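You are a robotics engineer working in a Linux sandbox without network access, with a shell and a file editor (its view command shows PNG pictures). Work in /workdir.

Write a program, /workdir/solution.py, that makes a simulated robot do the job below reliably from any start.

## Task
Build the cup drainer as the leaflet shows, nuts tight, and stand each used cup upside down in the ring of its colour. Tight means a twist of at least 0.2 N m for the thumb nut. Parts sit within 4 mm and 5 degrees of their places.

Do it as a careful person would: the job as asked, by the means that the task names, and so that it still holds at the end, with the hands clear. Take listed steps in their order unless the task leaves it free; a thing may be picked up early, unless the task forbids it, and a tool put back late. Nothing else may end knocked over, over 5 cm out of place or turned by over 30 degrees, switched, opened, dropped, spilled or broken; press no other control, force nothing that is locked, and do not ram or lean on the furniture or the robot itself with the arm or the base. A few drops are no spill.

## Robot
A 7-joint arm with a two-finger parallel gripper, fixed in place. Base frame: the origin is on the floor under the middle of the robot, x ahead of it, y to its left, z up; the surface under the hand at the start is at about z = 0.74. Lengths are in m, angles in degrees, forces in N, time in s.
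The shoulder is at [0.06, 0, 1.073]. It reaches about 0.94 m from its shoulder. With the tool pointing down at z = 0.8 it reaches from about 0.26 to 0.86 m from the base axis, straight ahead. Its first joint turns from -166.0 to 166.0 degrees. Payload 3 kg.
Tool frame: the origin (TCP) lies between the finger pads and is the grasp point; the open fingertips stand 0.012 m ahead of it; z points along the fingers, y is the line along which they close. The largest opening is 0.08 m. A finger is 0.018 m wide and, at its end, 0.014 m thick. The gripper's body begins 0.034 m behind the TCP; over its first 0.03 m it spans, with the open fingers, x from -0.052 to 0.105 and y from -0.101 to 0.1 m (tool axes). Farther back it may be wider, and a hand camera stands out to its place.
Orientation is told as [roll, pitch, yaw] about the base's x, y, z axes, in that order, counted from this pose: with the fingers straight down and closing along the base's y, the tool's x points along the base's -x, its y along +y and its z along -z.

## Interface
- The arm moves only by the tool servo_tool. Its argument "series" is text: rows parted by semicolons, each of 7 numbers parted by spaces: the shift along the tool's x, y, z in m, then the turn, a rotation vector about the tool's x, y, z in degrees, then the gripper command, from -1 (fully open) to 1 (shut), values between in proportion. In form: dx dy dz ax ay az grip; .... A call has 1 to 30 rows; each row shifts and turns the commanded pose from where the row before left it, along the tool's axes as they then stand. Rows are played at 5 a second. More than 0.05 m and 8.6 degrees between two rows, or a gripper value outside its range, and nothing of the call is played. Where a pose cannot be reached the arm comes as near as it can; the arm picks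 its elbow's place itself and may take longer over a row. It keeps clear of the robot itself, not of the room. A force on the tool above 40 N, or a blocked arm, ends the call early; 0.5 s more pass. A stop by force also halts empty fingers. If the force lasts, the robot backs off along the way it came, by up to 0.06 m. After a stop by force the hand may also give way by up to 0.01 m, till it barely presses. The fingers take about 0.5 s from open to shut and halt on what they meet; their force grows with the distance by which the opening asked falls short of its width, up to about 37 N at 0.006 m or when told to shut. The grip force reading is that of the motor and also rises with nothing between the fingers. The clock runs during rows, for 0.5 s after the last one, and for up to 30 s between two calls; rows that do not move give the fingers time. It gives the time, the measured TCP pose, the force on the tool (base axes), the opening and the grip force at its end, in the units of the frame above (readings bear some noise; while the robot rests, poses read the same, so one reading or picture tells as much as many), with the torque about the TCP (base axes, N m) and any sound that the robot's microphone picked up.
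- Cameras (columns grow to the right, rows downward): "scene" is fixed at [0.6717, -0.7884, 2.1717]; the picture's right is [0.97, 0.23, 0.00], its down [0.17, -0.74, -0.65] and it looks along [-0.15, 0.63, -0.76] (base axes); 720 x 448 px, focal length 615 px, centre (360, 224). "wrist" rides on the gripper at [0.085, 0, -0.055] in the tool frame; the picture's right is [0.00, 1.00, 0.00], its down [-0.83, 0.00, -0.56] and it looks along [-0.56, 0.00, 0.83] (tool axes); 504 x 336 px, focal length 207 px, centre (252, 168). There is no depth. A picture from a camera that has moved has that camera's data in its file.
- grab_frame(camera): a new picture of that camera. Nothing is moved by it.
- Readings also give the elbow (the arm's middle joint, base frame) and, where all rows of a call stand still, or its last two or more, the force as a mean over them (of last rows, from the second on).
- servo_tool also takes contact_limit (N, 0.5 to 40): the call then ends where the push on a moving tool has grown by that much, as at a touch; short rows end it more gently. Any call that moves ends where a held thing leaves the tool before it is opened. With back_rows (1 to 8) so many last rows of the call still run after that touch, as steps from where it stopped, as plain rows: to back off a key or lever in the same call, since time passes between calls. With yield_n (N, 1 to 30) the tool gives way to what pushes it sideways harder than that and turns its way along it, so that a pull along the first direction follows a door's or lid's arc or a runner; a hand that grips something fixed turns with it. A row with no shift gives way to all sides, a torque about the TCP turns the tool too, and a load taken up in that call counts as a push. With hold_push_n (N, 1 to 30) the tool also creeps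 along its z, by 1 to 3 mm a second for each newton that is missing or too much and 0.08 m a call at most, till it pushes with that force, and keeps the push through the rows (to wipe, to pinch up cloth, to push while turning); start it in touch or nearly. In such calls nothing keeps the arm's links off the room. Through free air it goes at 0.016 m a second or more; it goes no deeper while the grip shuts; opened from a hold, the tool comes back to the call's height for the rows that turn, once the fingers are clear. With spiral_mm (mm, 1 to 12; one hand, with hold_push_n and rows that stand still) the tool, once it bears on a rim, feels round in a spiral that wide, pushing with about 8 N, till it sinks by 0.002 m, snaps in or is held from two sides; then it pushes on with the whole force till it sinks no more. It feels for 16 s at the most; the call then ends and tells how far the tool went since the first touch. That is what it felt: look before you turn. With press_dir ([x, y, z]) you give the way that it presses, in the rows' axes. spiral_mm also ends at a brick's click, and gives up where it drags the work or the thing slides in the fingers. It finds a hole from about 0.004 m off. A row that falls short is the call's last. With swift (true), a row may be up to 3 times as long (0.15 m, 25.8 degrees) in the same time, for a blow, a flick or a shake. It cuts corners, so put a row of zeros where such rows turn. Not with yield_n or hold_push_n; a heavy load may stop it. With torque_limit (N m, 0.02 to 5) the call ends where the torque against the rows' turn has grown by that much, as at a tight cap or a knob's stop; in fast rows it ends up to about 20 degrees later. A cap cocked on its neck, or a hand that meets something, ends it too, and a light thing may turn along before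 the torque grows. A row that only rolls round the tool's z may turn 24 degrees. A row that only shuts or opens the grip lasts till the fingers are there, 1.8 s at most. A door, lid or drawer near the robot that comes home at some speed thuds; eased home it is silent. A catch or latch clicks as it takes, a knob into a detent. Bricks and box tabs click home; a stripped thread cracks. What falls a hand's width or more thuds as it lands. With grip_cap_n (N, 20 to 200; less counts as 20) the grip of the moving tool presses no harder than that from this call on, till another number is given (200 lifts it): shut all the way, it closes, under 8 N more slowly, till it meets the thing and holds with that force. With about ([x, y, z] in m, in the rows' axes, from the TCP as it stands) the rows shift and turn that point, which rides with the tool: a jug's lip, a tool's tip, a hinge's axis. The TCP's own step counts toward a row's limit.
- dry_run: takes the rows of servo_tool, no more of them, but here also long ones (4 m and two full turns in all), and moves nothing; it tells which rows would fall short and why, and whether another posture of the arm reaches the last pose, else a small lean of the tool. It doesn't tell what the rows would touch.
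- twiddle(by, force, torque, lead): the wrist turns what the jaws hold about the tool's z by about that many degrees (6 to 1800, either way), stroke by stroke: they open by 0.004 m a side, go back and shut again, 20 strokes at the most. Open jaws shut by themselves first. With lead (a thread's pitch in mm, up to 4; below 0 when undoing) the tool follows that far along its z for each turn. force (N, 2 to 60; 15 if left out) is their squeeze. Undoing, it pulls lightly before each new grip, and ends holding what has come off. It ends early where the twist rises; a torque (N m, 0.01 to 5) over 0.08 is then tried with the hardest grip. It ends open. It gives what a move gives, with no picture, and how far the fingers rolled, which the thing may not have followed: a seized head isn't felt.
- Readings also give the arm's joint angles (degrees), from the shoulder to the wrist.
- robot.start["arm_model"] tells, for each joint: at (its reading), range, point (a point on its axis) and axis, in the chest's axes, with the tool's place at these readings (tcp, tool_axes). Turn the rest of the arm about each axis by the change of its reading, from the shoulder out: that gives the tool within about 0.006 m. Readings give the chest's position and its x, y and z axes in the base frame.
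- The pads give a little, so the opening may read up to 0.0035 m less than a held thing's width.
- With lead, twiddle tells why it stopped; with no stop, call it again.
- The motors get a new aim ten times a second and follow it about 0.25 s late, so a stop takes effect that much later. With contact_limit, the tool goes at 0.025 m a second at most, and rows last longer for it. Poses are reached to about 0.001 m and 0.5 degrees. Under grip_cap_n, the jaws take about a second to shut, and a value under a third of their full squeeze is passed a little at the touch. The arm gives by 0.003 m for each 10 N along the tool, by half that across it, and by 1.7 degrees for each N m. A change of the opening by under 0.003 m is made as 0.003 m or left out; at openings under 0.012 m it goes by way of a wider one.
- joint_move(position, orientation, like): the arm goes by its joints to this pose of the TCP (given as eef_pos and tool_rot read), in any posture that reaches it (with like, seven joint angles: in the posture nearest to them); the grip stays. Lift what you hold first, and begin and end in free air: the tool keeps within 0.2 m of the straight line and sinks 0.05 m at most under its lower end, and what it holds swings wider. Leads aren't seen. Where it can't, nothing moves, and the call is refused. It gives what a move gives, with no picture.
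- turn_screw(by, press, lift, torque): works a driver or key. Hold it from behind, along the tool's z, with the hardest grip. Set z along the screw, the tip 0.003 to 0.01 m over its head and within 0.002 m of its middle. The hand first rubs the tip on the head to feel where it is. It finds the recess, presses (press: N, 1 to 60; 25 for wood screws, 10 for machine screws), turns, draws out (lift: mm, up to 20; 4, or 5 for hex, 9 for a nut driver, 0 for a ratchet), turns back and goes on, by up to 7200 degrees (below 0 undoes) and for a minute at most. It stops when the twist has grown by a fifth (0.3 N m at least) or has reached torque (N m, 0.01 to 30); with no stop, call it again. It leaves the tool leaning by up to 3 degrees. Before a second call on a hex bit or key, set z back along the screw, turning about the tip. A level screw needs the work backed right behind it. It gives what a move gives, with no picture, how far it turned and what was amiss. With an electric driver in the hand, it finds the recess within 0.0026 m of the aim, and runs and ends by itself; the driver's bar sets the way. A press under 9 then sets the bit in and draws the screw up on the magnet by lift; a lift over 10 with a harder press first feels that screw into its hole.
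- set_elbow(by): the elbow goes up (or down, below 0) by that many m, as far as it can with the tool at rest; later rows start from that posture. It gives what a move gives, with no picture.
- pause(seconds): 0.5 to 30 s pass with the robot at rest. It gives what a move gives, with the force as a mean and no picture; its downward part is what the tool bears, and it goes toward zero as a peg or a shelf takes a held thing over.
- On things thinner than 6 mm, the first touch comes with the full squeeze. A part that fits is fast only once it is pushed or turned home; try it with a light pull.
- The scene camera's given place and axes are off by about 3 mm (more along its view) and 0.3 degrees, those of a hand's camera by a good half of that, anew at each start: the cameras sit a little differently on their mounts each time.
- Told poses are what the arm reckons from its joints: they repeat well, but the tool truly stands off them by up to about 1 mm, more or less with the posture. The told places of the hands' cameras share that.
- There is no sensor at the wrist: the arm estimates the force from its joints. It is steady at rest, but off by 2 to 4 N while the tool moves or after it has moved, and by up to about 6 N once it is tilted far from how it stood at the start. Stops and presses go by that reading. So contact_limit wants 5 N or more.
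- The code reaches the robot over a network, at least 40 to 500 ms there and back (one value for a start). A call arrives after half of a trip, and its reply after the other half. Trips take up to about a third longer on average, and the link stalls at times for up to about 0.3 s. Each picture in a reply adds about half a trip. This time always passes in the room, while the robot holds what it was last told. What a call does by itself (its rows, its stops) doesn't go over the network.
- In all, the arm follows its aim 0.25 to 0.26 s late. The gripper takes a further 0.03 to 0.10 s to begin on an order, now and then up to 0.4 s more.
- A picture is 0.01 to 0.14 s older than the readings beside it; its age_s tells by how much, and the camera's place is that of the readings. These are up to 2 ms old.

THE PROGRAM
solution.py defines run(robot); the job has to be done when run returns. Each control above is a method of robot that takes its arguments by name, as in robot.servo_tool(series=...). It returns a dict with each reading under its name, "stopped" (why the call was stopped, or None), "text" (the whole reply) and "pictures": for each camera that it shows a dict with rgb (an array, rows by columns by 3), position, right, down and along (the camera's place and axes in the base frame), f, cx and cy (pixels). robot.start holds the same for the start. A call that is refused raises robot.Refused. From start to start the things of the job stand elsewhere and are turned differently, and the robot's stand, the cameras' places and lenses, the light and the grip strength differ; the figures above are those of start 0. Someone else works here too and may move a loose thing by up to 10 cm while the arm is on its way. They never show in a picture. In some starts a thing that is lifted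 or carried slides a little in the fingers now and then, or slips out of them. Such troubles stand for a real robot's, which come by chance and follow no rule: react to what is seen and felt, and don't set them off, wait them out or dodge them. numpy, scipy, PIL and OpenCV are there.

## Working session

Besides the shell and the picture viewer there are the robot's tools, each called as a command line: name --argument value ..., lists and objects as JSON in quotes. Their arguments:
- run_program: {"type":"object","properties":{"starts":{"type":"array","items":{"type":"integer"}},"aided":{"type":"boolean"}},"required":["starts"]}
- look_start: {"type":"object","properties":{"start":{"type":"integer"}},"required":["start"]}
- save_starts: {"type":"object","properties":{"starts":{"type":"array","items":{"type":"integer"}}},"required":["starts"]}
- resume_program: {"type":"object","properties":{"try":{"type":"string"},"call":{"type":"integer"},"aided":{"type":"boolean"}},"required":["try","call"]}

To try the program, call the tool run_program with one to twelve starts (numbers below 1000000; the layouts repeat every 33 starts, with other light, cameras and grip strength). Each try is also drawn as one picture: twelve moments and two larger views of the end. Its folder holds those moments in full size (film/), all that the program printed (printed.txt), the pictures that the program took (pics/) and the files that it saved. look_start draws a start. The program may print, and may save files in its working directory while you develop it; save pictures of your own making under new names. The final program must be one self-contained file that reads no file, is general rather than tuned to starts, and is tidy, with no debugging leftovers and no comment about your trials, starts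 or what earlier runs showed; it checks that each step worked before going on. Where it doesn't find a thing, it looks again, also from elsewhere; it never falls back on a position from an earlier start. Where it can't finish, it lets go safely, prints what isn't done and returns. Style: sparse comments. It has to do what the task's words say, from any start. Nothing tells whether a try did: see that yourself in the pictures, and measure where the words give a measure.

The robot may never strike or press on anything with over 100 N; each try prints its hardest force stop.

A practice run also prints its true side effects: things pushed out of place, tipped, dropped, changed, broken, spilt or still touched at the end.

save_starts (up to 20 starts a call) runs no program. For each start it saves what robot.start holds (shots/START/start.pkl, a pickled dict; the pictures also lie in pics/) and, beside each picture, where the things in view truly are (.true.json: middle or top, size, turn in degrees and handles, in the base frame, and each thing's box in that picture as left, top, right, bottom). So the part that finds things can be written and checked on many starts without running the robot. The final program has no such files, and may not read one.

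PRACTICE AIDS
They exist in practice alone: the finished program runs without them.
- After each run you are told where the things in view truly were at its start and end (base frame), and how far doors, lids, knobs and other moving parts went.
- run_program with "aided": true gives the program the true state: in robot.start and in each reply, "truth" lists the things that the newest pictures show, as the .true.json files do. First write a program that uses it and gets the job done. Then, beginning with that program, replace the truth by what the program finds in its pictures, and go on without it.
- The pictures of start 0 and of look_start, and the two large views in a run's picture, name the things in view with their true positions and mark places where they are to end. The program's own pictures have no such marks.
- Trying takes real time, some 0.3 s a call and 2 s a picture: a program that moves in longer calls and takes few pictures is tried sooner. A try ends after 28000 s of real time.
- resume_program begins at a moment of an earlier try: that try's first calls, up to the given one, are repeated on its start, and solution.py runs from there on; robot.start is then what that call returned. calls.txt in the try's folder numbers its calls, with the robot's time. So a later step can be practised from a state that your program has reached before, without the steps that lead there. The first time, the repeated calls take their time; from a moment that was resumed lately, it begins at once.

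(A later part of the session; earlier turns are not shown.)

run_program --starts '[166,170,175,179,183,186,191,197]'

```text
start 166: the program ran to its end; ended at 1233 s after 640 calls; force stops 0; side effects: none; picture: runs/065_start166/film.png
truly, at the start (base frame, m): catch beaker middle [0.52, 0.509, 0.775], turned 60.0 degrees; drain hopper middle [0.266, 0.437, 0.765], turned -40.0 degrees; spacer tube middle [0.279, 0.301, 0.777], turned -94.0 degrees; spacer tube middle [0.65, 0.467, 0.777], turned -162.0 degrees; used orange cup middle [0.181, 0.72, 0.78], turned 83.0 degrees; used teal cup middle [0.341, 0.664, 0.78], turned -157.0 degrees; used green cup middle [0.086, 0.609, 0.78], turned 46.0 degrees; thumb nut middle [0.413, 0.618, 0.747], turned 30.0 degrees; thumb nut middle [0.612, 0.405, 0.747], turned -155.0 degrees
truly, at the end (base frame, m): catch beaker middle [0.339, 0.538, 0.795], turned 36.0 degrees; drain hopper middle [0.34, 0.539, 0.86], turned -45.0 degrees; spacer tube middle [0.44, 0.437, 0.797], turned -99.0 degrees; spacer tube middle [0.239, 0.638, 0.797], turned -157.0 degrees; used orange cup middle [0.281, 0.597, 0.917], turned 50.0 degrees; used teal cup middle [0.339, 0.539, 0.917], turned -176.0 degrees; used green cup middle [0.397, 0.48, 0.917], turned 52.0 degrees; thumb nut middle [0.239, 0.638, 0.884], turned -38.0 degrees; thumb nut middle [0.44, 0.437, 0.884], turned -159.0 degrees; drainer leaflet middle [0.518, 0.778, 0.873], turned -37.0 degrees
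truly, parts that move: red mailer left inner wall turns from 90 (shut) to 0 (open) degrees: 0 at the start, 0 to 0 on the way, -0 at the end; red mailer left wall top turns from 90 (shut) to 0 (open) degrees: 0 at the start, 0 to 0 on the way, -0 at the end; red mailer left outer wall turns from 90 (shut) to 0 (open) degrees: -0 at the start, -0 to -0 on the way, 0 at the end; red mailer left back ear turns from 90 (shut) to 0 (open) degrees: 0 at the start, 0 to 0 on the way, -0 at the end; red mailer left front ear turns from 90 (shut) to 0 (open) degrees: -0 at the start, -0 to -0 on the way, -0 at the end; red mailer left lid wing turns from 90 (shut) to 0 (open) degrees: 0 at the start, 0 to 0 on the way, 0 at the end; red mailer back wall turns from 90 (shut) to 0 (open) degrees: -0 at the start, -0 to -0 on the way, -0 at the end; red mailer tuck flap turns from 90 (shut) to 0 (open) degrees: -0 at the start, -0 to -0 on the way, -0 at the end
The drainer is built and the cups stand in their rings.

start 170: the program ran to its end; ended at 1241 s after 592 calls; force stops 0; side effects: none; picture: runs/065_start170/film.png
truly, at the start (base frame, m): catch beaker middle [0.82, 0.439, 0.775], turned 179.0 degrees; drain hopper middle [0.421, 0.468, 0.765], turned 138.0 degrees; spacer tube middle [0.49, 0.639, 0.777], turned 139.0 degrees; spacer tube middle [0.606, 0.586, 0.777], turned 103.0 degrees; used orange cup middle [0.306, 0.68, 0.78], turned 72.0 degrees; used teal cup middle [0.38, 0.762, 0.78], turned 75.0 degrees; used green cup middle [0.195, 0.597, 0.78], turned 37.0 degrees; thumb nut middle [0.256, 0.505, 0.747], turned -110.0 degrees; thumb nut middle [0.602, 0.353, 0.757], turned -90.0 degrees
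truly, at the end (base frame, m): catch beaker middle [0.481, 0.537, 0.795], turned -47.0 degrees; drain hopper middle [0.482, 0.538, 0.86], turned -45.0 degrees; spacer tube middle [0.38, 0.637, 0.797], turned 156.0 degrees; spacer tube middle [0.581, 0.437, 0.797], turned 79.0 degrees; used orange cup middle [0.423, 0.597, 0.917], turned 134.0 degrees; used teal cup middle [0.483, 0.537, 0.917], turned 118.0 degrees; used green cup middle [0.54, 0.48, 0.917], turned -32.0 degrees; thumb nut middle [0.581, 0.437, 0.884], turned -96.0 degrees; thumb nut middle [0.38, 0.638, 0.884], turned -75.0 degrees; peg board middle [0.66, 0.408, 0.753], turned -48.0 degrees; drainer leaflet middle [0.706, 0.755, 0.873], turned -49.0 degrees
truly, parts that move: red mailer left inner wall turns from 90 (shut) to 0 (open) degrees: 0 at the start, 0 to 0 on the way, 0 at the end; red mailer left wall top turns from 90 (shut) to 0 (open) degrees: 0 at the start, 0 to 0 on the way, -0 at the end; red mailer left outer wall turns from 90 (shut) to 0 (open) degrees: -0 at the start, -0 to -0 on the way, 0 at the end; red mailer left back ear turns from 90 (shut) to 0 (open) degrees: 0 at the start, 0 to 0 on the way, -0 at the end; red mailer left front ear turns from 90 (shut) to 0 (open) degrees: -0 at the start, -0 to -0 on the way, -0 at the end; red mailer left lid wing turns from 90 (shut) to 0 (open) degrees: 0 at the start, 0 to 0 on the way, 0 at the end; red mailer back wall turns from 90 (shut) to 0 (open) degrees: -0 at the start, -0 to -0 on the way, 0 at the end; red mailer lid turns from 90 (shut) to 0 (open) degrees: -0 at the start, -0 to -0 on the way, -0 at the end
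Retrying: the first spacer is not in the fingers
Retrying: the orange cup lies differently
The drainer is built and the cups stand in their rings.

start 175: the program ran to its end; ended at 1102 s after 598 calls; force stops 0; side effects: none; picture: runs/065_start175/film.png
truly, at the start (base frame, m): catch beaker middle [0.369, 0.338, 0.775], turned -162.0 degrees; drain hopper middle [0.18, 0.514, 0.765], turned -52.0 degrees; spacer tube middle [0.333, 0.739, 0.777], turned -92.0 degrees; spacer tube middle [0.351, 0.261, 0.777], turned -45.0 degrees; used orange cup middle [0.094, 0.767, 0.78], turned -58.0 degrees; used teal cup middle [0.372, 0.669, 0.78], turned -93.0 degrees; used green cup middle [0.027, 0.696, 0.78], turned -45.0 degrees; thumb nut middle [0.258, 0.734, 0.747], turned 82.0 degrees; thumb nut middle [0.634, 0.567, 0.747], turned -25.0 degrees
truly, at the end (base frame, m): catch beaker middle [0.269, 0.608, 0.795], turned 153.0 degrees; drain hopper middle [0.269, 0.608, 0.86], turned -45.0 degrees; spacer tube middle [0.369, 0.508, 0.797], turned -78.0 degrees; spacer tube middle [0.169, 0.708, 0.797], turned -79.0 degrees; used orange cup middle [0.211, 0.666, 0.917], turned -74.0 degrees; used teal cup middle [0.268, 0.608, 0.917], turned 103.0 degrees; used green cup middle [0.327, 0.55, 0.917], turned 168.0 degrees; thumb nut middle [0.369, 0.508, 0.884], turned 28.0 degrees; drainer leaflet middle [0.489, 0.791, 0.873], turned -42.0 degrees; peg board middle [0.453, 0.474, 0.753], turned -45.0 degrees
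truly, parts that move: red mailer left inner wall turns from 90 (shut) to 0 (open) degrees: 0 at the start, 0 to 0 on the way, -0 at the end; red mailer left wall top turns from 90 (shut) to 0 (open) degrees: 0 at the start, 0 to 0 on the way, -0 at the end; red mailer left outer wall turns from 90 (shut) to 0 (open) degrees: -0 at the start, -0 to -0 on the way, 0 at the end; red mailer left front ear turns from 90 (shut) to 0 (open) degrees: -0 at the start, -0 to -0 on the way, -0 at the end; red mailer left back ear turns from 90 (shut) to 0 (open) degrees: 0 at the start, 0 to 0 on the way, -0 at the end; red mailer left lid wing turns from 90 (shut) to 0 (open) degrees: 0 at the start, 0 to 0 on the way, 0 at the end; red mailer back wall turns from 90 (shut) to 0 (open) degrees: -0 at the start, -0 to -0 on the way, -0 at the end; red mailer front wall turns from 90 (shut) to 0 (open) degrees: 0 at the start, 0 to 0 on the way, 0 at the end
The drainer is built and the cups stand in their rings.

start 179: the program ran to its end; ended at 1477 s after 757 calls; force stops 0; side effects: none; picture: runs/065_start179/film.png
truly, at the start (base frame, m): catch beaker middle [0.359, 0.269, 0.775], turned -18.0 degrees; drain hopper middle [0.206, 0.468, 0.765], turned 127.0 degrees; spacer tube middle [0.431, 0.594, 0.777], turned 26.0 degrees; spacer tube middle [0.385, 0.452, 0.765], turned -126.0 degrees; used orange cup middle [0.075, 0.754, 0.78], turned 73.0 degrees; used teal cup middle [0.228, 0.791, 0.78], turned -125.0 degrees; used green cup middle [-0.007, 0.685, 0.78], turned 116.0 degrees; thumb nut middle [0.357, 0.679, 0.747], turned -131.0 degrees; thumb nut middle [0.282, 0.716, 0.747], turned -34.0 degrees; red mailer left front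 ear middle [0.446, 0.205, 0.741], turned to -0.0 degrees (shut 90.0, open 0.0); red mailer left inner wall middle [0.454, 0.317, 0.741], turned to 0.0 degrees (shut 90.0, open 0.0); red mailer left wall top middle [0.477, 0.294, 0.741], turned to 0.0 degrees (shut 90.0, open 0.0); red mailer left outer wall middle [0.5, 0.271, 0.741], turned to -0.0 degrees (shut 90.0, open 0.0); red mailer front wall middle [0.523, 0.127, 0.741], turned to 0.0 degrees (shut 90.0, open 0.0)
truly, at the end (base frame, m): catch beaker middle [0.268, 0.609, 0.795], turned -42.0 degrees; drain hopper middle [0.269, 0.608, 0.86], turned -45.0 degrees; spacer tube middle [0.368, 0.508, 0.797], turned 1.0 degrees; spacer tube middle [0.169, 0.709, 0.797], turned 9.0 degrees; used orange cup middle [0.21, 0.666, 0.917], turned 160.0 degrees; used teal cup middle [0.269, 0.608, 0.917], turned -53.0 degrees; used green cup middle [0.327, 0.55, 0.917], turned 114.0 degrees; thumb nut middle [0.168, 0.709, 0.884], turned -77.0 degrees; thumb nut middle [0.369, 0.508, 0.884], turned -17.0 degrees; drainer leaflet middle [0.502, 0.742, 0.873], turned -43.0 degrees; peg board middle [0.456, 0.47, 0.753], turned -33.0 degrees
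truly, parts that move: red mailer left front ear turns from 90 (shut) to 0 (open) degrees: -0 at the start, -0 to -0 on the way, 0 at the end; red mailer left inner wall turns from 90 (shut) to 0 (open) degrees: 0 at the start, 0 to 0 on the way, -0 at the end; red mailer left wall top turns from 90 (shut) to 0 (open) degrees: 0 at the start, 0 to 0.5 on the way, 0.2 at the end; red mailer left outer wall turns from 90 (shut) to 0 (open) degrees: -0 at the start, -0 to 0.2 on the way, 0.2 at the end; red mailer front wall turns from 90 (shut) to 0 (open) degrees: 0 at the start, 0 to 0 on the way, 0 at the end; red mailer left back ear turns from 90 (shut) to 0 (open) degrees: 0 at the start, -0.1 to 0.2 on the way, -0 at the end; red mailer back wall turns from 90 (shut) to 0 (open) degrees: -0 at the start, -0.1 to -0 on the way, -0.1 at the end; red mailer left lid wing turns from 90 (shut) to 0 (open) degrees: 0 at the start, 0 to 0.1 on the way, 0.1 at the end
Retrying: not where it was: second nut
Retrying: the first nut lies differently
Retrying: the first nut lies differently
Retrying: the first nut is not in the fingers
Retrying: not where it was: orange cup
The drainer is built and the cups stand in their rings.

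start 183: the program ran to its end; ended at 4521 s after 2420 calls; force stops 3, the hardest at 44 N; side effects: none; picture: runs/065_start183/film.png
truly, at the start (base frame, m): catch beaker middle [0.258, -0.489, 0.775], turned -172.0 degrees; drain hopper middle [0.497, -0.285, 0.765], turned -138.0 degrees; spacer tube middle [0.581, -0.53, 0.777], turned -52.0 degrees; spacer tube middle [0.456, -0.651, 0.777], turned 95.0 degrees; used orange cup middle [0.815, -0.258, 0.78], turned -54.0 degrees; used teal cup middle [0.695, -0.473, 0.78], turned 6.0 degrees; used green cup middle [0.672, -0.145, 0.78], turned -45.0 degrees; thumb nut middle [0.396, -0.601, 0.747], turned -120.0 degrees; thumb nut middle [0.325, -0.41, 0.747], turned 141.0 degrees; red mailer left inner wall middle [0.317, -0.595, 0.741], turned to 0.0 degrees (shut 90.0, open 0.0); peg board middle [0.474, -0.594, 0.753], turned -135.0 degrees; red mailer left wall top middle [0.294, -0.618, 0.741], turned to 0.0 degrees (shut 90.0, open 0.0)
truly, at the end (base frame, m): catch beaker middle [0.609, -0.41, 0.795], turned -157.0 degrees; drain hopper middle [0.608, -0.41, 0.86], turned -135.0 degrees; spacer tube middle [0.709, -0.31, 0.797], turned -98.0 degrees; used teal cup middle [0.522, -0.585, 0.774], turned -100.0 degrees; used green cup middle [0.424, -0.424, 0.78], turned 74.0 degrees; thumb nut middle [0.709, -0.31, 0.884], turned -124.0 degrees; thumb nut middle [0.508, -0.511, 0.884], turned 131.0 degrees; peg board middle [0.474, -0.594, 0.753], turned -135.0 degrees; drainer leaflet middle [0.851, -0.589, 0.873], turned -129.0 degrees
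truly, parts that move: red mailer left inner wall turns from 90 (shut) to 0 (open) degrees: 0 at the start, 0 to 0 on the way, -0 at the end; red mailer left wall top turns from 90 (shut) to 0 (open) degrees: 0 at the start, 0 to 0 on the way, -0 at the end; red mailer left outer wall turns from 90 (shut) to 0 (open) degrees: -0 at the start, -0 to -0 on the way, 0 at the end; red mailer left back ear turns from 90 (shut) to 0 (open) degrees: 0 at the start, 0 to 0 on the way, 0 at the end; red mailer left front ear turns from 90 (shut) to 0 (open) degrees: -0 at the start, -0 to -0 on the way, 0 at the end; red mailer left lid wing turns from 90 (shut) to 0 (open) degrees: 0 at the start, 0 to 0 on the way, 0 at the end; red mailer back wall turns from 90 (shut) to 0 (open) degrees: -0 at the start, -0 to -0 on the way, -0 at the end; red mailer front wall turns from 90 (shut) to 0 (open) degrees: 0 at the start, 0 to 0 on the way, 0 at the end
's reach
Retrying: the teal cup is out of the hand's reach
Retrying: the teal cup is out of the hand's reach
Retrying: the teal cup is out of the hand's reach
Retrying: the teal cup is out of the hand's reach
Retrying: the teal cup is out of the hand's reach
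Retrying: the teal cup is out of the hand's reach
Retrying: the teal cup is out of the hand's reach
Retrying: the teal cup is out of the hand's reach
Retrying: the first nut is not in the fingers
Retrying: the teal cup is out of the hand's reach
Retrying: the teal cup is out of the hand's reach
Retrying: the teal cup is out of the hand's reach
Retrying: the teal cup is out of the hand's reach
Retrying: the teal cup is out of the hand's reach
Retrying: the teal cup is out of the hand's reach
Retrying: the teal cup is out of the hand's reach
Retrying: the teal cup is out of the hand's reach
Retrying: the teal cup is out of the hand's reach
Retrying: the teal cup is out of the hand's reach
Retrying: the teal cup is out of the hand's reach
Retrying: the teal cup is out of the hand's reach
Retrying: the teal cup is out of the hand's reach
Retrying: the teal cup is out of the hand's reach
Retrying: the teal cup is out of the hand's reach
Retrying: the teal cup is out of the hand's reach
Retrying: the teal cup is out of the hand's reach
Retrying: the teal cup is out of the hand's reach
Retrying: the teal cup is out of the hand's reach
Retrying: the teal cup is out of the hand's reach
Retrying: the teal cup is out of the hand's reach
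Retrying: the teal cup is out of the hand's reach
Retrying: the teal cup is out of the hand's reach
Retrying: the teal cup is out of the hand's reach
Retrying: the teal cup is out of the hand's reach
Retrying: the teal cup is out of the hand's reach
Retrying: the teal cup is out of the hand's reach
Retrying: the teal cup is out of the hand's reach
Retrying: the teal cup is out of the hand's reach
Retrying: the teal cup is out of the hand's reach
Retrying: the teal cup is out of the hand's reach
Retrying: the teal cup is out of the hand's reach
Retrying: the first nut does not take the thread
Retrying: the first nut does not take the thread
Retrying: the first nut does not take the thread
Retrying: the first nut does not take the thread
Retrying: the first nut does not take the thread
Retrying: the first nut does not take the thread
Retrying: the first nut does not take the thread
Retrying: the first nut does not take the thread
Not done: first nut, orange cup, teal cup, green cup

start 186: the program ran to its end; ended at 1207 s after 684 calls; force stops 0; side effects: none; picture: runs/065_start186/film.png
truly, at the start (base frame, m): catch beaker middle [0.488, 0.484, 0.775], turned -73.0 degrees; drain hopper middle [0.234, 0.504, 0.765], turned -4.0 degrees; spacer tube middle [0.433, 0.413, 0.777], turned 153.0 degrees; spacer tube middle [0.392, 0.771, 0.777], turned -4.0 degrees; used orange cup middle [0.009, 0.479, 0.78], turned -20.0 degrees; used teal cup middle [0.09, 0.709, 0.78], turned 54.0 degrees; used green cup middle [0.214, 0.717, 0.78], turned 72.0 degrees; thumb nut middle [0.383, 0.723, 0.747], turned 90.0 degrees; thumb nut middle [0.322, 0.751, 0.747], turned 69.0 degrees
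truly, at the end (base frame, m): catch beaker middle [0.26, 0.62, 0.795], turned -53.0 degrees; drain hopper middle [0.26, 0.62, 0.86], turned 0.0 degrees; spacer tube middle [0.117, 0.62, 0.797], turned 134.0 degrees; spacer tube middle [0.402, 0.62, 0.797], turned 96.0 degrees; used orange cup middle [0.178, 0.621, 0.917], turned 70.0 degrees; used teal cup middle [0.26, 0.62, 0.917], turned 176.0 degrees; used green cup middle [0.342, 0.62, 0.917], turned 68.0 degrees; thumb nut middle [0.118, 0.62, 0.884], turned 134.0 degrees; thumb nut middle [0.402, 0.62, 0.884], turned -28.0 degrees; peg board middle [0.485, 0.655, 0.753], turned 0.0 degrees; drainer leaflet middle [0.236, 0.936, 0.873], turned 8.0 degrees
truly, parts that move: red mailer left inner wall turns from 90 (shut) to 0 (open) degrees: 0 at the start, 0 to 0 on the way, 0 at the end; red mailer left wall top turns from 90 (shut) to 0 (open) degrees: 0 at the start, 0 to 0 on the way, -0 at the end; red mailer left outer wall turns from 90 (shut) to 0 (open) degrees: -0 at the start, -0 to -0 on the way, 0 at the end; red mailer left back ear turns from 90 (shut) to 0 (open) degrees: 0 at the start, 0 to 0 on the way, -0 at the end; red mailer left front ear turns from 90 (shut) to 0 (open) degrees: -0 at the start, -0 to -0 on the way, 0 at the end; red mailer left lid wing turns from 90 (shut) to 0 (open) degrees: 0 at the start, 0 to 0 on the way, -0 at the end; red mailer back wall turns from 90 (shut) to 0 (open) degrees: -0 at the start, -0.1 to -0 on the way, -0.1 at the end; red mailer front wall turns from 90 (shut) to 0 (open) degrees: 0 at the start, 0 to 0.1 on the way, 0.1 at the end
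The drainer is built and the cups stand in their rings.

start 191: the program ran to its end; ended at 1333 s after 751 calls; force stops 0; side effects: none; picture: runs/065_start191/film.png
truly, at the start (base frame, m): catch beaker middle [0.664, 0.096, 0.775], turned -54.0 degrees; drain hopper middle [0.493, 0.227, 0.765], turned -42.0 degrees; spacer tube middle [0.636, 0.438, 0.777], turned -34.0 degrees; spacer tube middle [0.909, 0.265, 0.773], turned 134.0 degrees; used orange cup middle [0.468, 0.519, 0.78], turned 117.0 degrees; used teal cup middle [0.629, 0.696, 0.78], turned 78.0 degrees; used green cup middle [0.332, 0.408, 0.78], turned 177.0 degrees; thumb nut middle [0.778, 0.317, 0.747], turned -128.0 degrees; thumb nut middle [0.757, 0.133, 0.757], turned -22.0 degrees
truly, at the end (base frame, m): catch beaker middle [0.623, 0.325, 0.795], turned -138.0 degrees; drain hopper middle [0.622, 0.325, 0.86], turned -45.0 degrees; spacer tube middle [0.522, 0.426, 0.797], turned -40.0 degrees; spacer tube middle [0.723, 0.225, 0.797], turned 24.0 degrees; used orange cup middle [0.565, 0.382, 0.917], turned 141.0 degrees; used teal cup middle [0.622, 0.325, 0.917], turned 145.0 degrees; used green cup middle [0.681, 0.268, 0.917], turned 173.0 degrees; thumb nut middle [0.522, 0.426, 0.884], turned 31.0 degrees; thumb nut middle [0.723, 0.225, 0.884], turned 24.0 degrees; drainer leaflet middle [0.86, 0.467, 0.873], turned -46.0 degrees; peg board middle [0.806, 0.191, 0.753], turned -45.0 degrees
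truly, parts that move: red mailer left inner wall turns from 90 (shut) to 0 (open) degrees: 0 at the start, 0 to 0.1 on the way, 0.1 at the end; red mailer left wall top turns from 90 (shut) to 0 (open) degrees: 0 at the start, -0.1 to 0 on the way, -0.1 at the end; red mailer left outer wall turns from 90 (shut) to 0 (open) degrees: -0 at the start, -0 to -0 on the way, 0 at the end; red mailer left back ear turns from 90 (shut) to 0 (open) degrees: 0 at the start, 0 to 0 on the way, -0 at the end; red mailer left front ear turns from 90 (shut) to 0 (open) degrees: -0 at the start, -0 to -0 on the way, -0 at the end; red mailer back wall turns from 90 (shut) to 0 (open) degrees: -0 at the start, -0 to -0 on the way, -0 at the end; red mailer front wall turns from 90 (shut) to 0 (open) degrees: 0 at the start, 0 to 0 on the way, 0 at the end; red mailer left lid wing turns from 90 (shut) to 0 (open) degrees: 0 at the start, 0 to 0 on the way, -0 at the end
Retrying: not where it was: second spacer
The drainer is built and the cups stand in their rings.

start 197: the program ran to its end; ended at 1490 s after 755 calls; force stops 0; side effects: none; picture: runs/065_start197/film.png
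truly, at the start (base frame, m): catch beaker middle [0.522, 0.302, 0.775], turned -77.0 degrees; drain hopper middle [0.367, 0.474, 0.765], turned -40.0 degrees; spacer tube middle [0.615, 0.289, 0.777], turned -82.0 degrees; spacer tube middle [0.558, 0.631, 0.777], turned -159.0 degrees; used orange cup middle [0.257, 0.753, 0.78], turned -148.0 degrees; used teal cup middle [0.394, 0.79, 0.78], turned -67.0 degrees; used green cup middle [0.176, 0.643, 0.78], turned 152.0 degrees; thumb nut middle [0.699, 0.404, 0.747], turned 100.0 degrees; thumb nut middle [0.493, 0.671, 0.747], turned -137.0 degrees
truly, at the end (base frame, m): catch beaker middle [0.446, 0.573, 0.795], turned -132.0 degrees; drain hopper middle [0.446, 0.573, 0.86], turned -45.0 degrees; spacer tube middle [0.345, 0.673, 0.797], turned 13.0 degrees; spacer tube middle [0.547, 0.473, 0.797], turned 178.0 degrees; used orange cup middle [0.387, 0.632, 0.917], turned -7.0 degrees; used teal cup middle [0.446, 0.573, 0.917], turned -105.0 degrees; used green cup middle [0.504, 0.515, 0.917], turned 113.0 degrees; thumb nut middle [0.546, 0.472, 0.884], turned 73.0 degrees; thumb nut middle [0.345, 0.673, 0.884], turned 150.0 degrees; peg board middle [0.629, 0.438, 0.753], turned -45.0 degrees; drainer leaflet middle [0.649, 0.806, 0.873], turned -53.0 degrees
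truly, parts that move: red mailer left inner wall turns from 90 (shut) to 0 (open) degrees: 0 at the start, 0 to 0 on the way, 0 at the end; red mailer left wall top turns from 90 (shut) to 0 (open) degrees: 0 at the start, 0 to 0 on the way, -0 at the end; red mailer left front ear turns from 90 (shut) to 0 (open) degrees: -0 at the start, -0.1 to 0.1 on the way, 0.1 at the end; red mailer left outer wall turns from 90 (shut) to 0 (open) degrees: -0 at the start, -0 to -0 on the way, 0 at the end; red mailer left back ear turns from 90 (shut) to 0 (open) degrees: 0 at the start, 0 to 0 on the way, -0 at the end; red mailer front wall turns from 90 (shut) to 0 (open) degrees: 0 at the start, 0 to 0 on the way, 0 at the end; red mailer left lid wing turns from 90 (shut) to 0 (open) degrees: 0 at the start, 0 to 0 on the way, -0 at the end
Retrying: the held thing left the tool; the commanded pose is now the measured one
Retrying: the first nut is not in the fingers
Retrying: the held thing left the tool; the commanded pose is now the measured one
Retrying: the first nut is not in the fingers
Retrying: the orange cup lies differently
Retrying: the held thing left the tool; the commanded pose is now the measured one
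Retrying: the orange cup is not in the fingers
The drainer is built and the cups stand in their rings.
```

```bash
cd /workdir; uniq -c runs/065_start183/printed.txt | cut -c1-170; grep -c twiddle runs/065_start183/calls.txt; grep twiddle runs/065_start183/calls.txt | awk '{printf "%s ", $2}'; stat -c '%y %n' runs/065_start*/film.png | cut -c12-19,36-
```

```text
      1 Retrying: the second spacer is not in the fingers
      1 Retrying: the held thing left the tool; the commanded pose is now the measured one
      1 Retrying: the teal cup is not in the fingers
      6 Retrying: the teal cup is out of the hand's reach
      1 Retrying: the first nut is not in the fingers
     40 Retrying: the teal cup is out of the hand's reach
      1 Retrying: the first nut is not in the fingers
     40 Retrying: the teal cup is out of the hand's reach
      1 Retrying: the first nut is not in the fingers
     32 Retrying: the teal cup is out of the hand's reach
      8 Retrying: the first nut does not take the thread
      1 Not done: first nut, orange cup, teal cup, green cup
15
310.7 360.7 408.7 482.5 557.2 597.8 683.0 731.4 781.8 802.3 1484.8 2290.0 2634.1 3411.8 3751.9 00:00:00 runs/065_start166/film.png
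00:00:00 runs/065_start170/film.png
00:00:00 runs/065_start175/film.png
00:00:00 runs/065_start179/film.png
00:00:00 runs/065_start183/film.png
00:00:00 runs/065_start186/film.png
00:00:00 runs/065_start191/film.png
00:00:00 runs/065_start197/film.png
```

View /workdir/runs/065_start183/film.png

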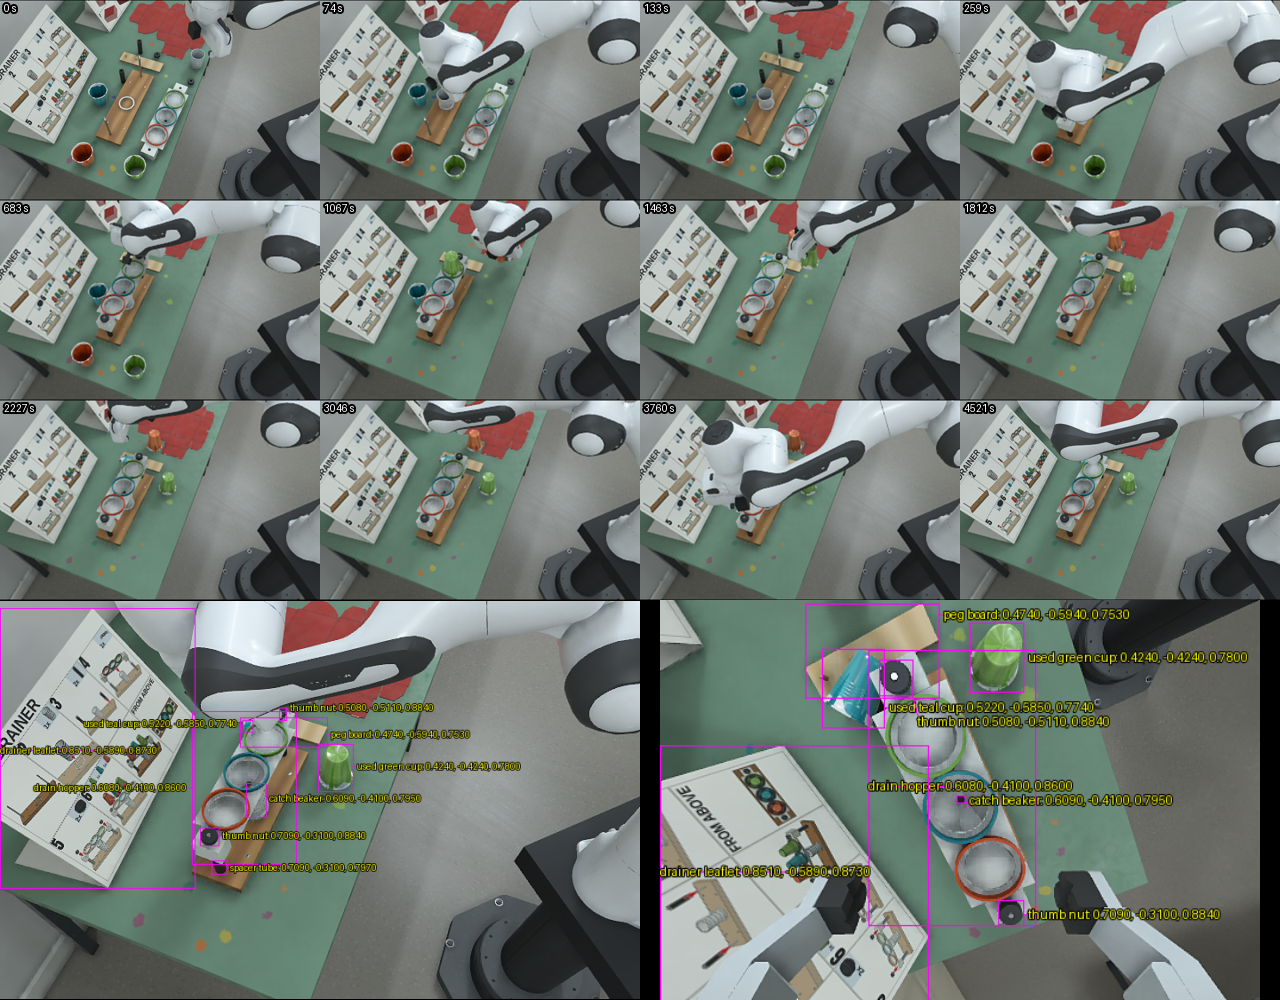

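```bash
cd /workdir; md5sum solution.py /tmp/solution_final_b.py
```

```text
ebbab2d5ad3d083a00a6b82c5cbca8a7  solution.py
ebbab2d5ad3d083a00a6b82c5cbca8a7  /tmp/solution_final_b.py
```

run_program --starts '[200,210]'

```text
start 200: the program ran to its end; ended at 1143 s after 569 calls; force stops 0; side effects: none; picture: runs/066_start200/film.png
truly, at the start (base frame, m): catch beaker middle [0.497, 0.123, 0.775], turned 58.0 degrees; drain hopper middle [0.32, 0.284, 0.765], turned -37.0 degrees; spacer tube middle [0.455, 0.477, 0.777], turned 84.0 degrees; spacer tube middle [0.719, 0.367, 0.777], turned -172.0 degrees; used orange cup middle [0.365, 0.561, 0.78], turned 35.0 degrees; used teal cup middle [0.235, 0.57, 0.78], turned -56.0 degrees; used green cup middle [0.142, 0.459, 0.78], turned 127.0 degrees; thumb nut middle [0.727, 0.239, 0.747], turned 65.0 degrees; thumb nut middle [0.573, 0.414, 0.747], turned -164.0 degrees; peg board middle [0.594, 0.262, 0.753], turned -45.0 degrees; red mailer left inner wall middle [0.595, 0.105, 0.741], turned to 0.0 degrees (shut 90.0, open 0.0); red mailer left wall top middle [0.618, 0.082, 0.741], turned to 0.0 degrees (shut 90.0, open 0.0); red mailer left outer wall middle [0.641, 0.059, 0.741], turned to -0.0 degrees (shut 90.0, open 0.0)
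truly, at the end (base frame, m): catch beaker middle [0.411, 0.396, 0.795], turned 173.0 degrees; drain hopper middle [0.41, 0.396, 0.86], turned -45.0 degrees; spacer tube middle [0.31, 0.496, 0.797], turned 79.0 degrees; spacer tube middle [0.511, 0.296, 0.797], turned 134.0 degrees; used orange cup middle [0.353, 0.454, 0.917], turned 3.0 degrees; used teal cup middle [0.411, 0.396, 0.917], turned 162.0 degrees; used green cup middle [0.469, 0.337, 0.917], turned -21.0 degrees; thumb nut middle [0.31, 0.496, 0.884], turned 89.0 degrees; thumb nut middle [0.511, 0.296, 0.884], turned 122.0 degrees; drainer leaflet middle [0.589, 0.633, 0.873], turned -47.0 degrees; peg board middle [0.594, 0.262, 0.753], turned -45.0 degrees
truly, parts that move: red mailer left inner wall turns from 90 (shut) to 0 (open) degrees: 0 at the start, 0 to 0 on the way, -0 at the end; red mailer left wall top turns from 90 (shut) to 0 (open) degrees: 0 at the start, 0 to 0 on the way, -0 at the end; red mailer left outer wall turns from 90 (shut) to 0 (open) degrees: -0 at the start, -0 to -0 on the way, -0 at the end; red mailer left back ear turns from 90 (shut) to 0 (open) degrees: 0 at the start, 0 to 0 on the way, -0 at the end; red mailer left front ear turns from 90 (shut) to 0 (open) degrees: -0 at the start, -0 to -0 on the way, 0 at the end; red mailer left lid wing turns from 90 (shut) to 0 (open) degrees: 0 at the start, 0 to 0 on the way, -0 at the end; red mailer back wall turns from 90 (shut) to 0 (open) degrees: -0 at the start, -0 to -0 on the way, -0 at the end; red mailer front wall turns from 90 (shut) to 0 (open) degrees: 0 at the start, 0 to 0 on the way, 0 at the end
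The drainer is built and the cups stand in their rings.

start 210: the program ran to its end; ended at 1399 s after 694 calls; force stops 0; side effects: none; picture: runs/066_start210/film.png
truly, at the start (base frame, m): catch beaker middle [0.718, 0.28, 0.775], turned 57.0 degrees; drain hopper middle [0.339, 0.359, 0.765], turned 132.0 degrees; spacer tube middle [0.595, 0.393, 0.777], turned 22.0 degrees; spacer tube middle [0.432, 0.162, 0.777], turned -148.0 degrees; used orange cup middle [0.176, 0.546, 0.78], turned 33.0 degrees; used teal cup middle [0.353, 0.711, 0.78], turned 13.0 degrees; used green cup middle [0.414, 0.608, 0.78], turned 65.0 degrees; thumb nut middle [0.636, 0.252, 0.747], turned 63.0 degrees; thumb nut middle [0.566, 0.497, 0.747], turned 27.0 degrees
truly, at the end (base frame, m): catch beaker middle [0.41, 0.467, 0.795], turned 32.0 degrees; drain hopper middle [0.41, 0.467, 0.86], turned -45.0 degrees; spacer tube middle [0.31, 0.567, 0.797], turned 50.0 degrees; spacer tube middle [0.511, 0.366, 0.797], turned -134.0 degrees; used orange cup middle [0.352, 0.526, 0.917], turned 87.0 degrees; used teal cup middle [0.411, 0.466, 0.917], turned -70.0 degrees; used green cup middle [0.467, 0.408, 0.917], turned -61.0 degrees; thumb nut middle [0.31, 0.567, 0.884], turned 99.0 degrees; thumb nut middle [0.511, 0.366, 0.884], turned 106.0 degrees; drainer leaflet middle [0.682, 0.593, 0.873], turned -49.0 degrees; peg board middle [0.594, 0.332, 0.753], turned -45.0 degrees
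truly, parts that move: red mailer left inner wall turns from 90 (shut) to 0 (open) degrees: 0 at the start, 0 to 0 on the way, -0 at the end; red mailer left wall top turns from 90 (shut) to 0 (open) degrees: 0 at the start, 0 to 0 on the way, 0 at the end; red mailer left outer wall turns from 90 (shut) to 0 (open) degrees: -0 at the start, -0 to -0 on the way, -0 at the end; red mailer left back ear turns from 90 (shut) to 0 (open) degrees: 0 at the start, 0 to 0 on the way, -0 at the end; red mailer left front ear turns from 90 (shut) to 0 (open) degrees: -0 at the start, -0 to -0 on the way, -0 at the end; red mailer back wall turns from 90 (shut) to 0 (open) degrees: -0 at the start, -0.1 to -0 on the way, -0 at the end; red mailer left lid wing turns from 90 (shut) to 0 (open) degrees: 0 at the start, 0 to 0 on the way, -0 at the end; red mailer lid turns from 90 (shut) to 0 (open) degrees: -0 at the start, -0 to 0.1 on the way, 0.1 at the end
Retrying: stopped in row 2: the held thing left the tool; the commanded pose is now the measured one
Retrying: the first spacer is not in the fingers
Retrying: stopped in row 2: the held thing left the tool; the commanded pose is now the measured one
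Retrying: the teal cup is not in the fingers
The drainer is built and the cups stand in their rings.
```

View /workdir/runs/065_start175/film.png

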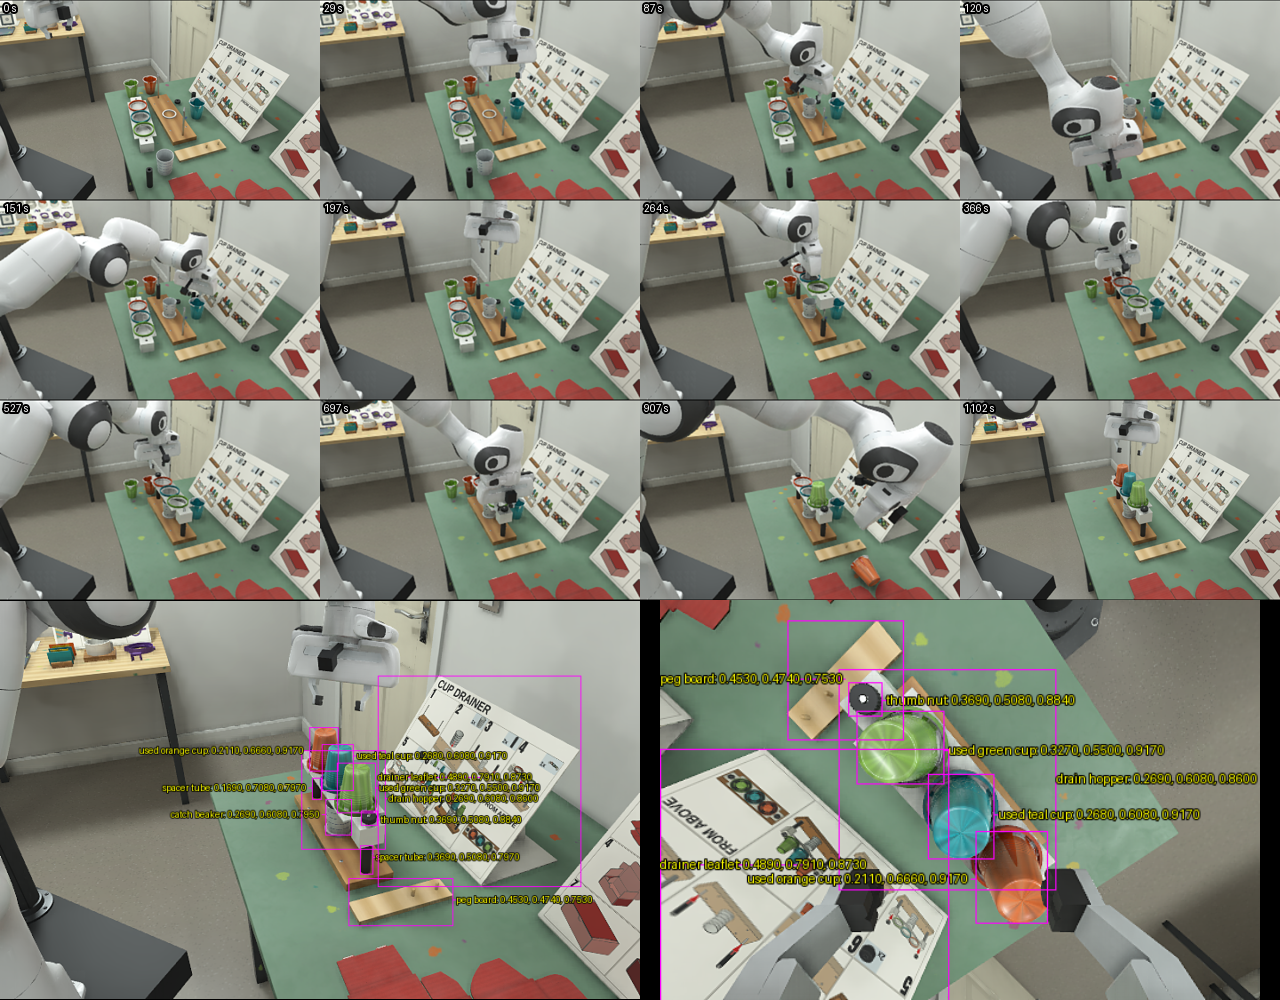

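```bash
cd /workdir; md5sum solution.py runs/066_start210/solution.py runs/065_start175/solution.py; grep twiddle runs/065_start175/calls.txt | awk '{printf "%s ", $2}'; echo; ls runs/065_start175/pics/*.png | tail -3; grep -n "open(\|pickle\|truth" solution.py
```

```text
ebbab2d5ad3d083a00a6b82c5cbca8a7  solution.py
ebbab2d5ad3d083a00a6b82c5cbca8a7  runs/066_start210/solution.py
ebbab2d5ad3d083a00a6b82c5cbca8a7  runs/065_start175/solution.py
365.9 419.1 471.1 486.4 513.9 596.8 647.0 697.1 716.5 
runs/065_start175/pics/636_wrist.png
runs/065_start175/pics/640_wrist.png
runs/065_start175/pics/644_wrist.png
```

```bash
cd /workdir; python - <<'E'
import cv2,glob,numpy as np
fs=sorted(glob.glob('runs/065_start175/pics/*_wrist.png'))[-3:-1]
cv2.imwrite('view/a.png',np.hstack([cv2.imread(f) for f in fs]))
E
```

```text
(no output)
```

View /workdir/view/a.png

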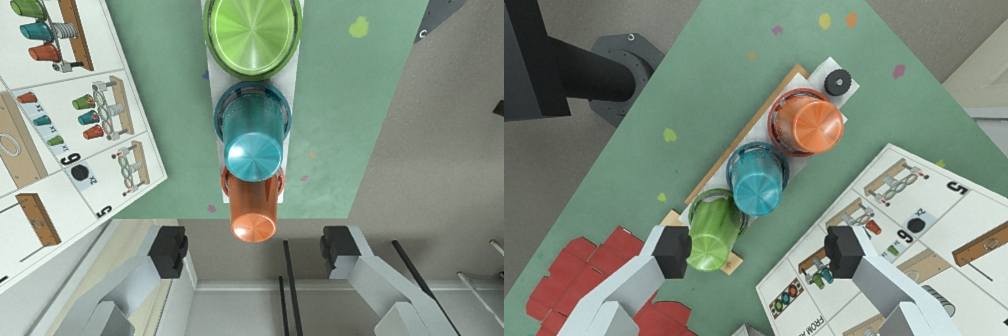

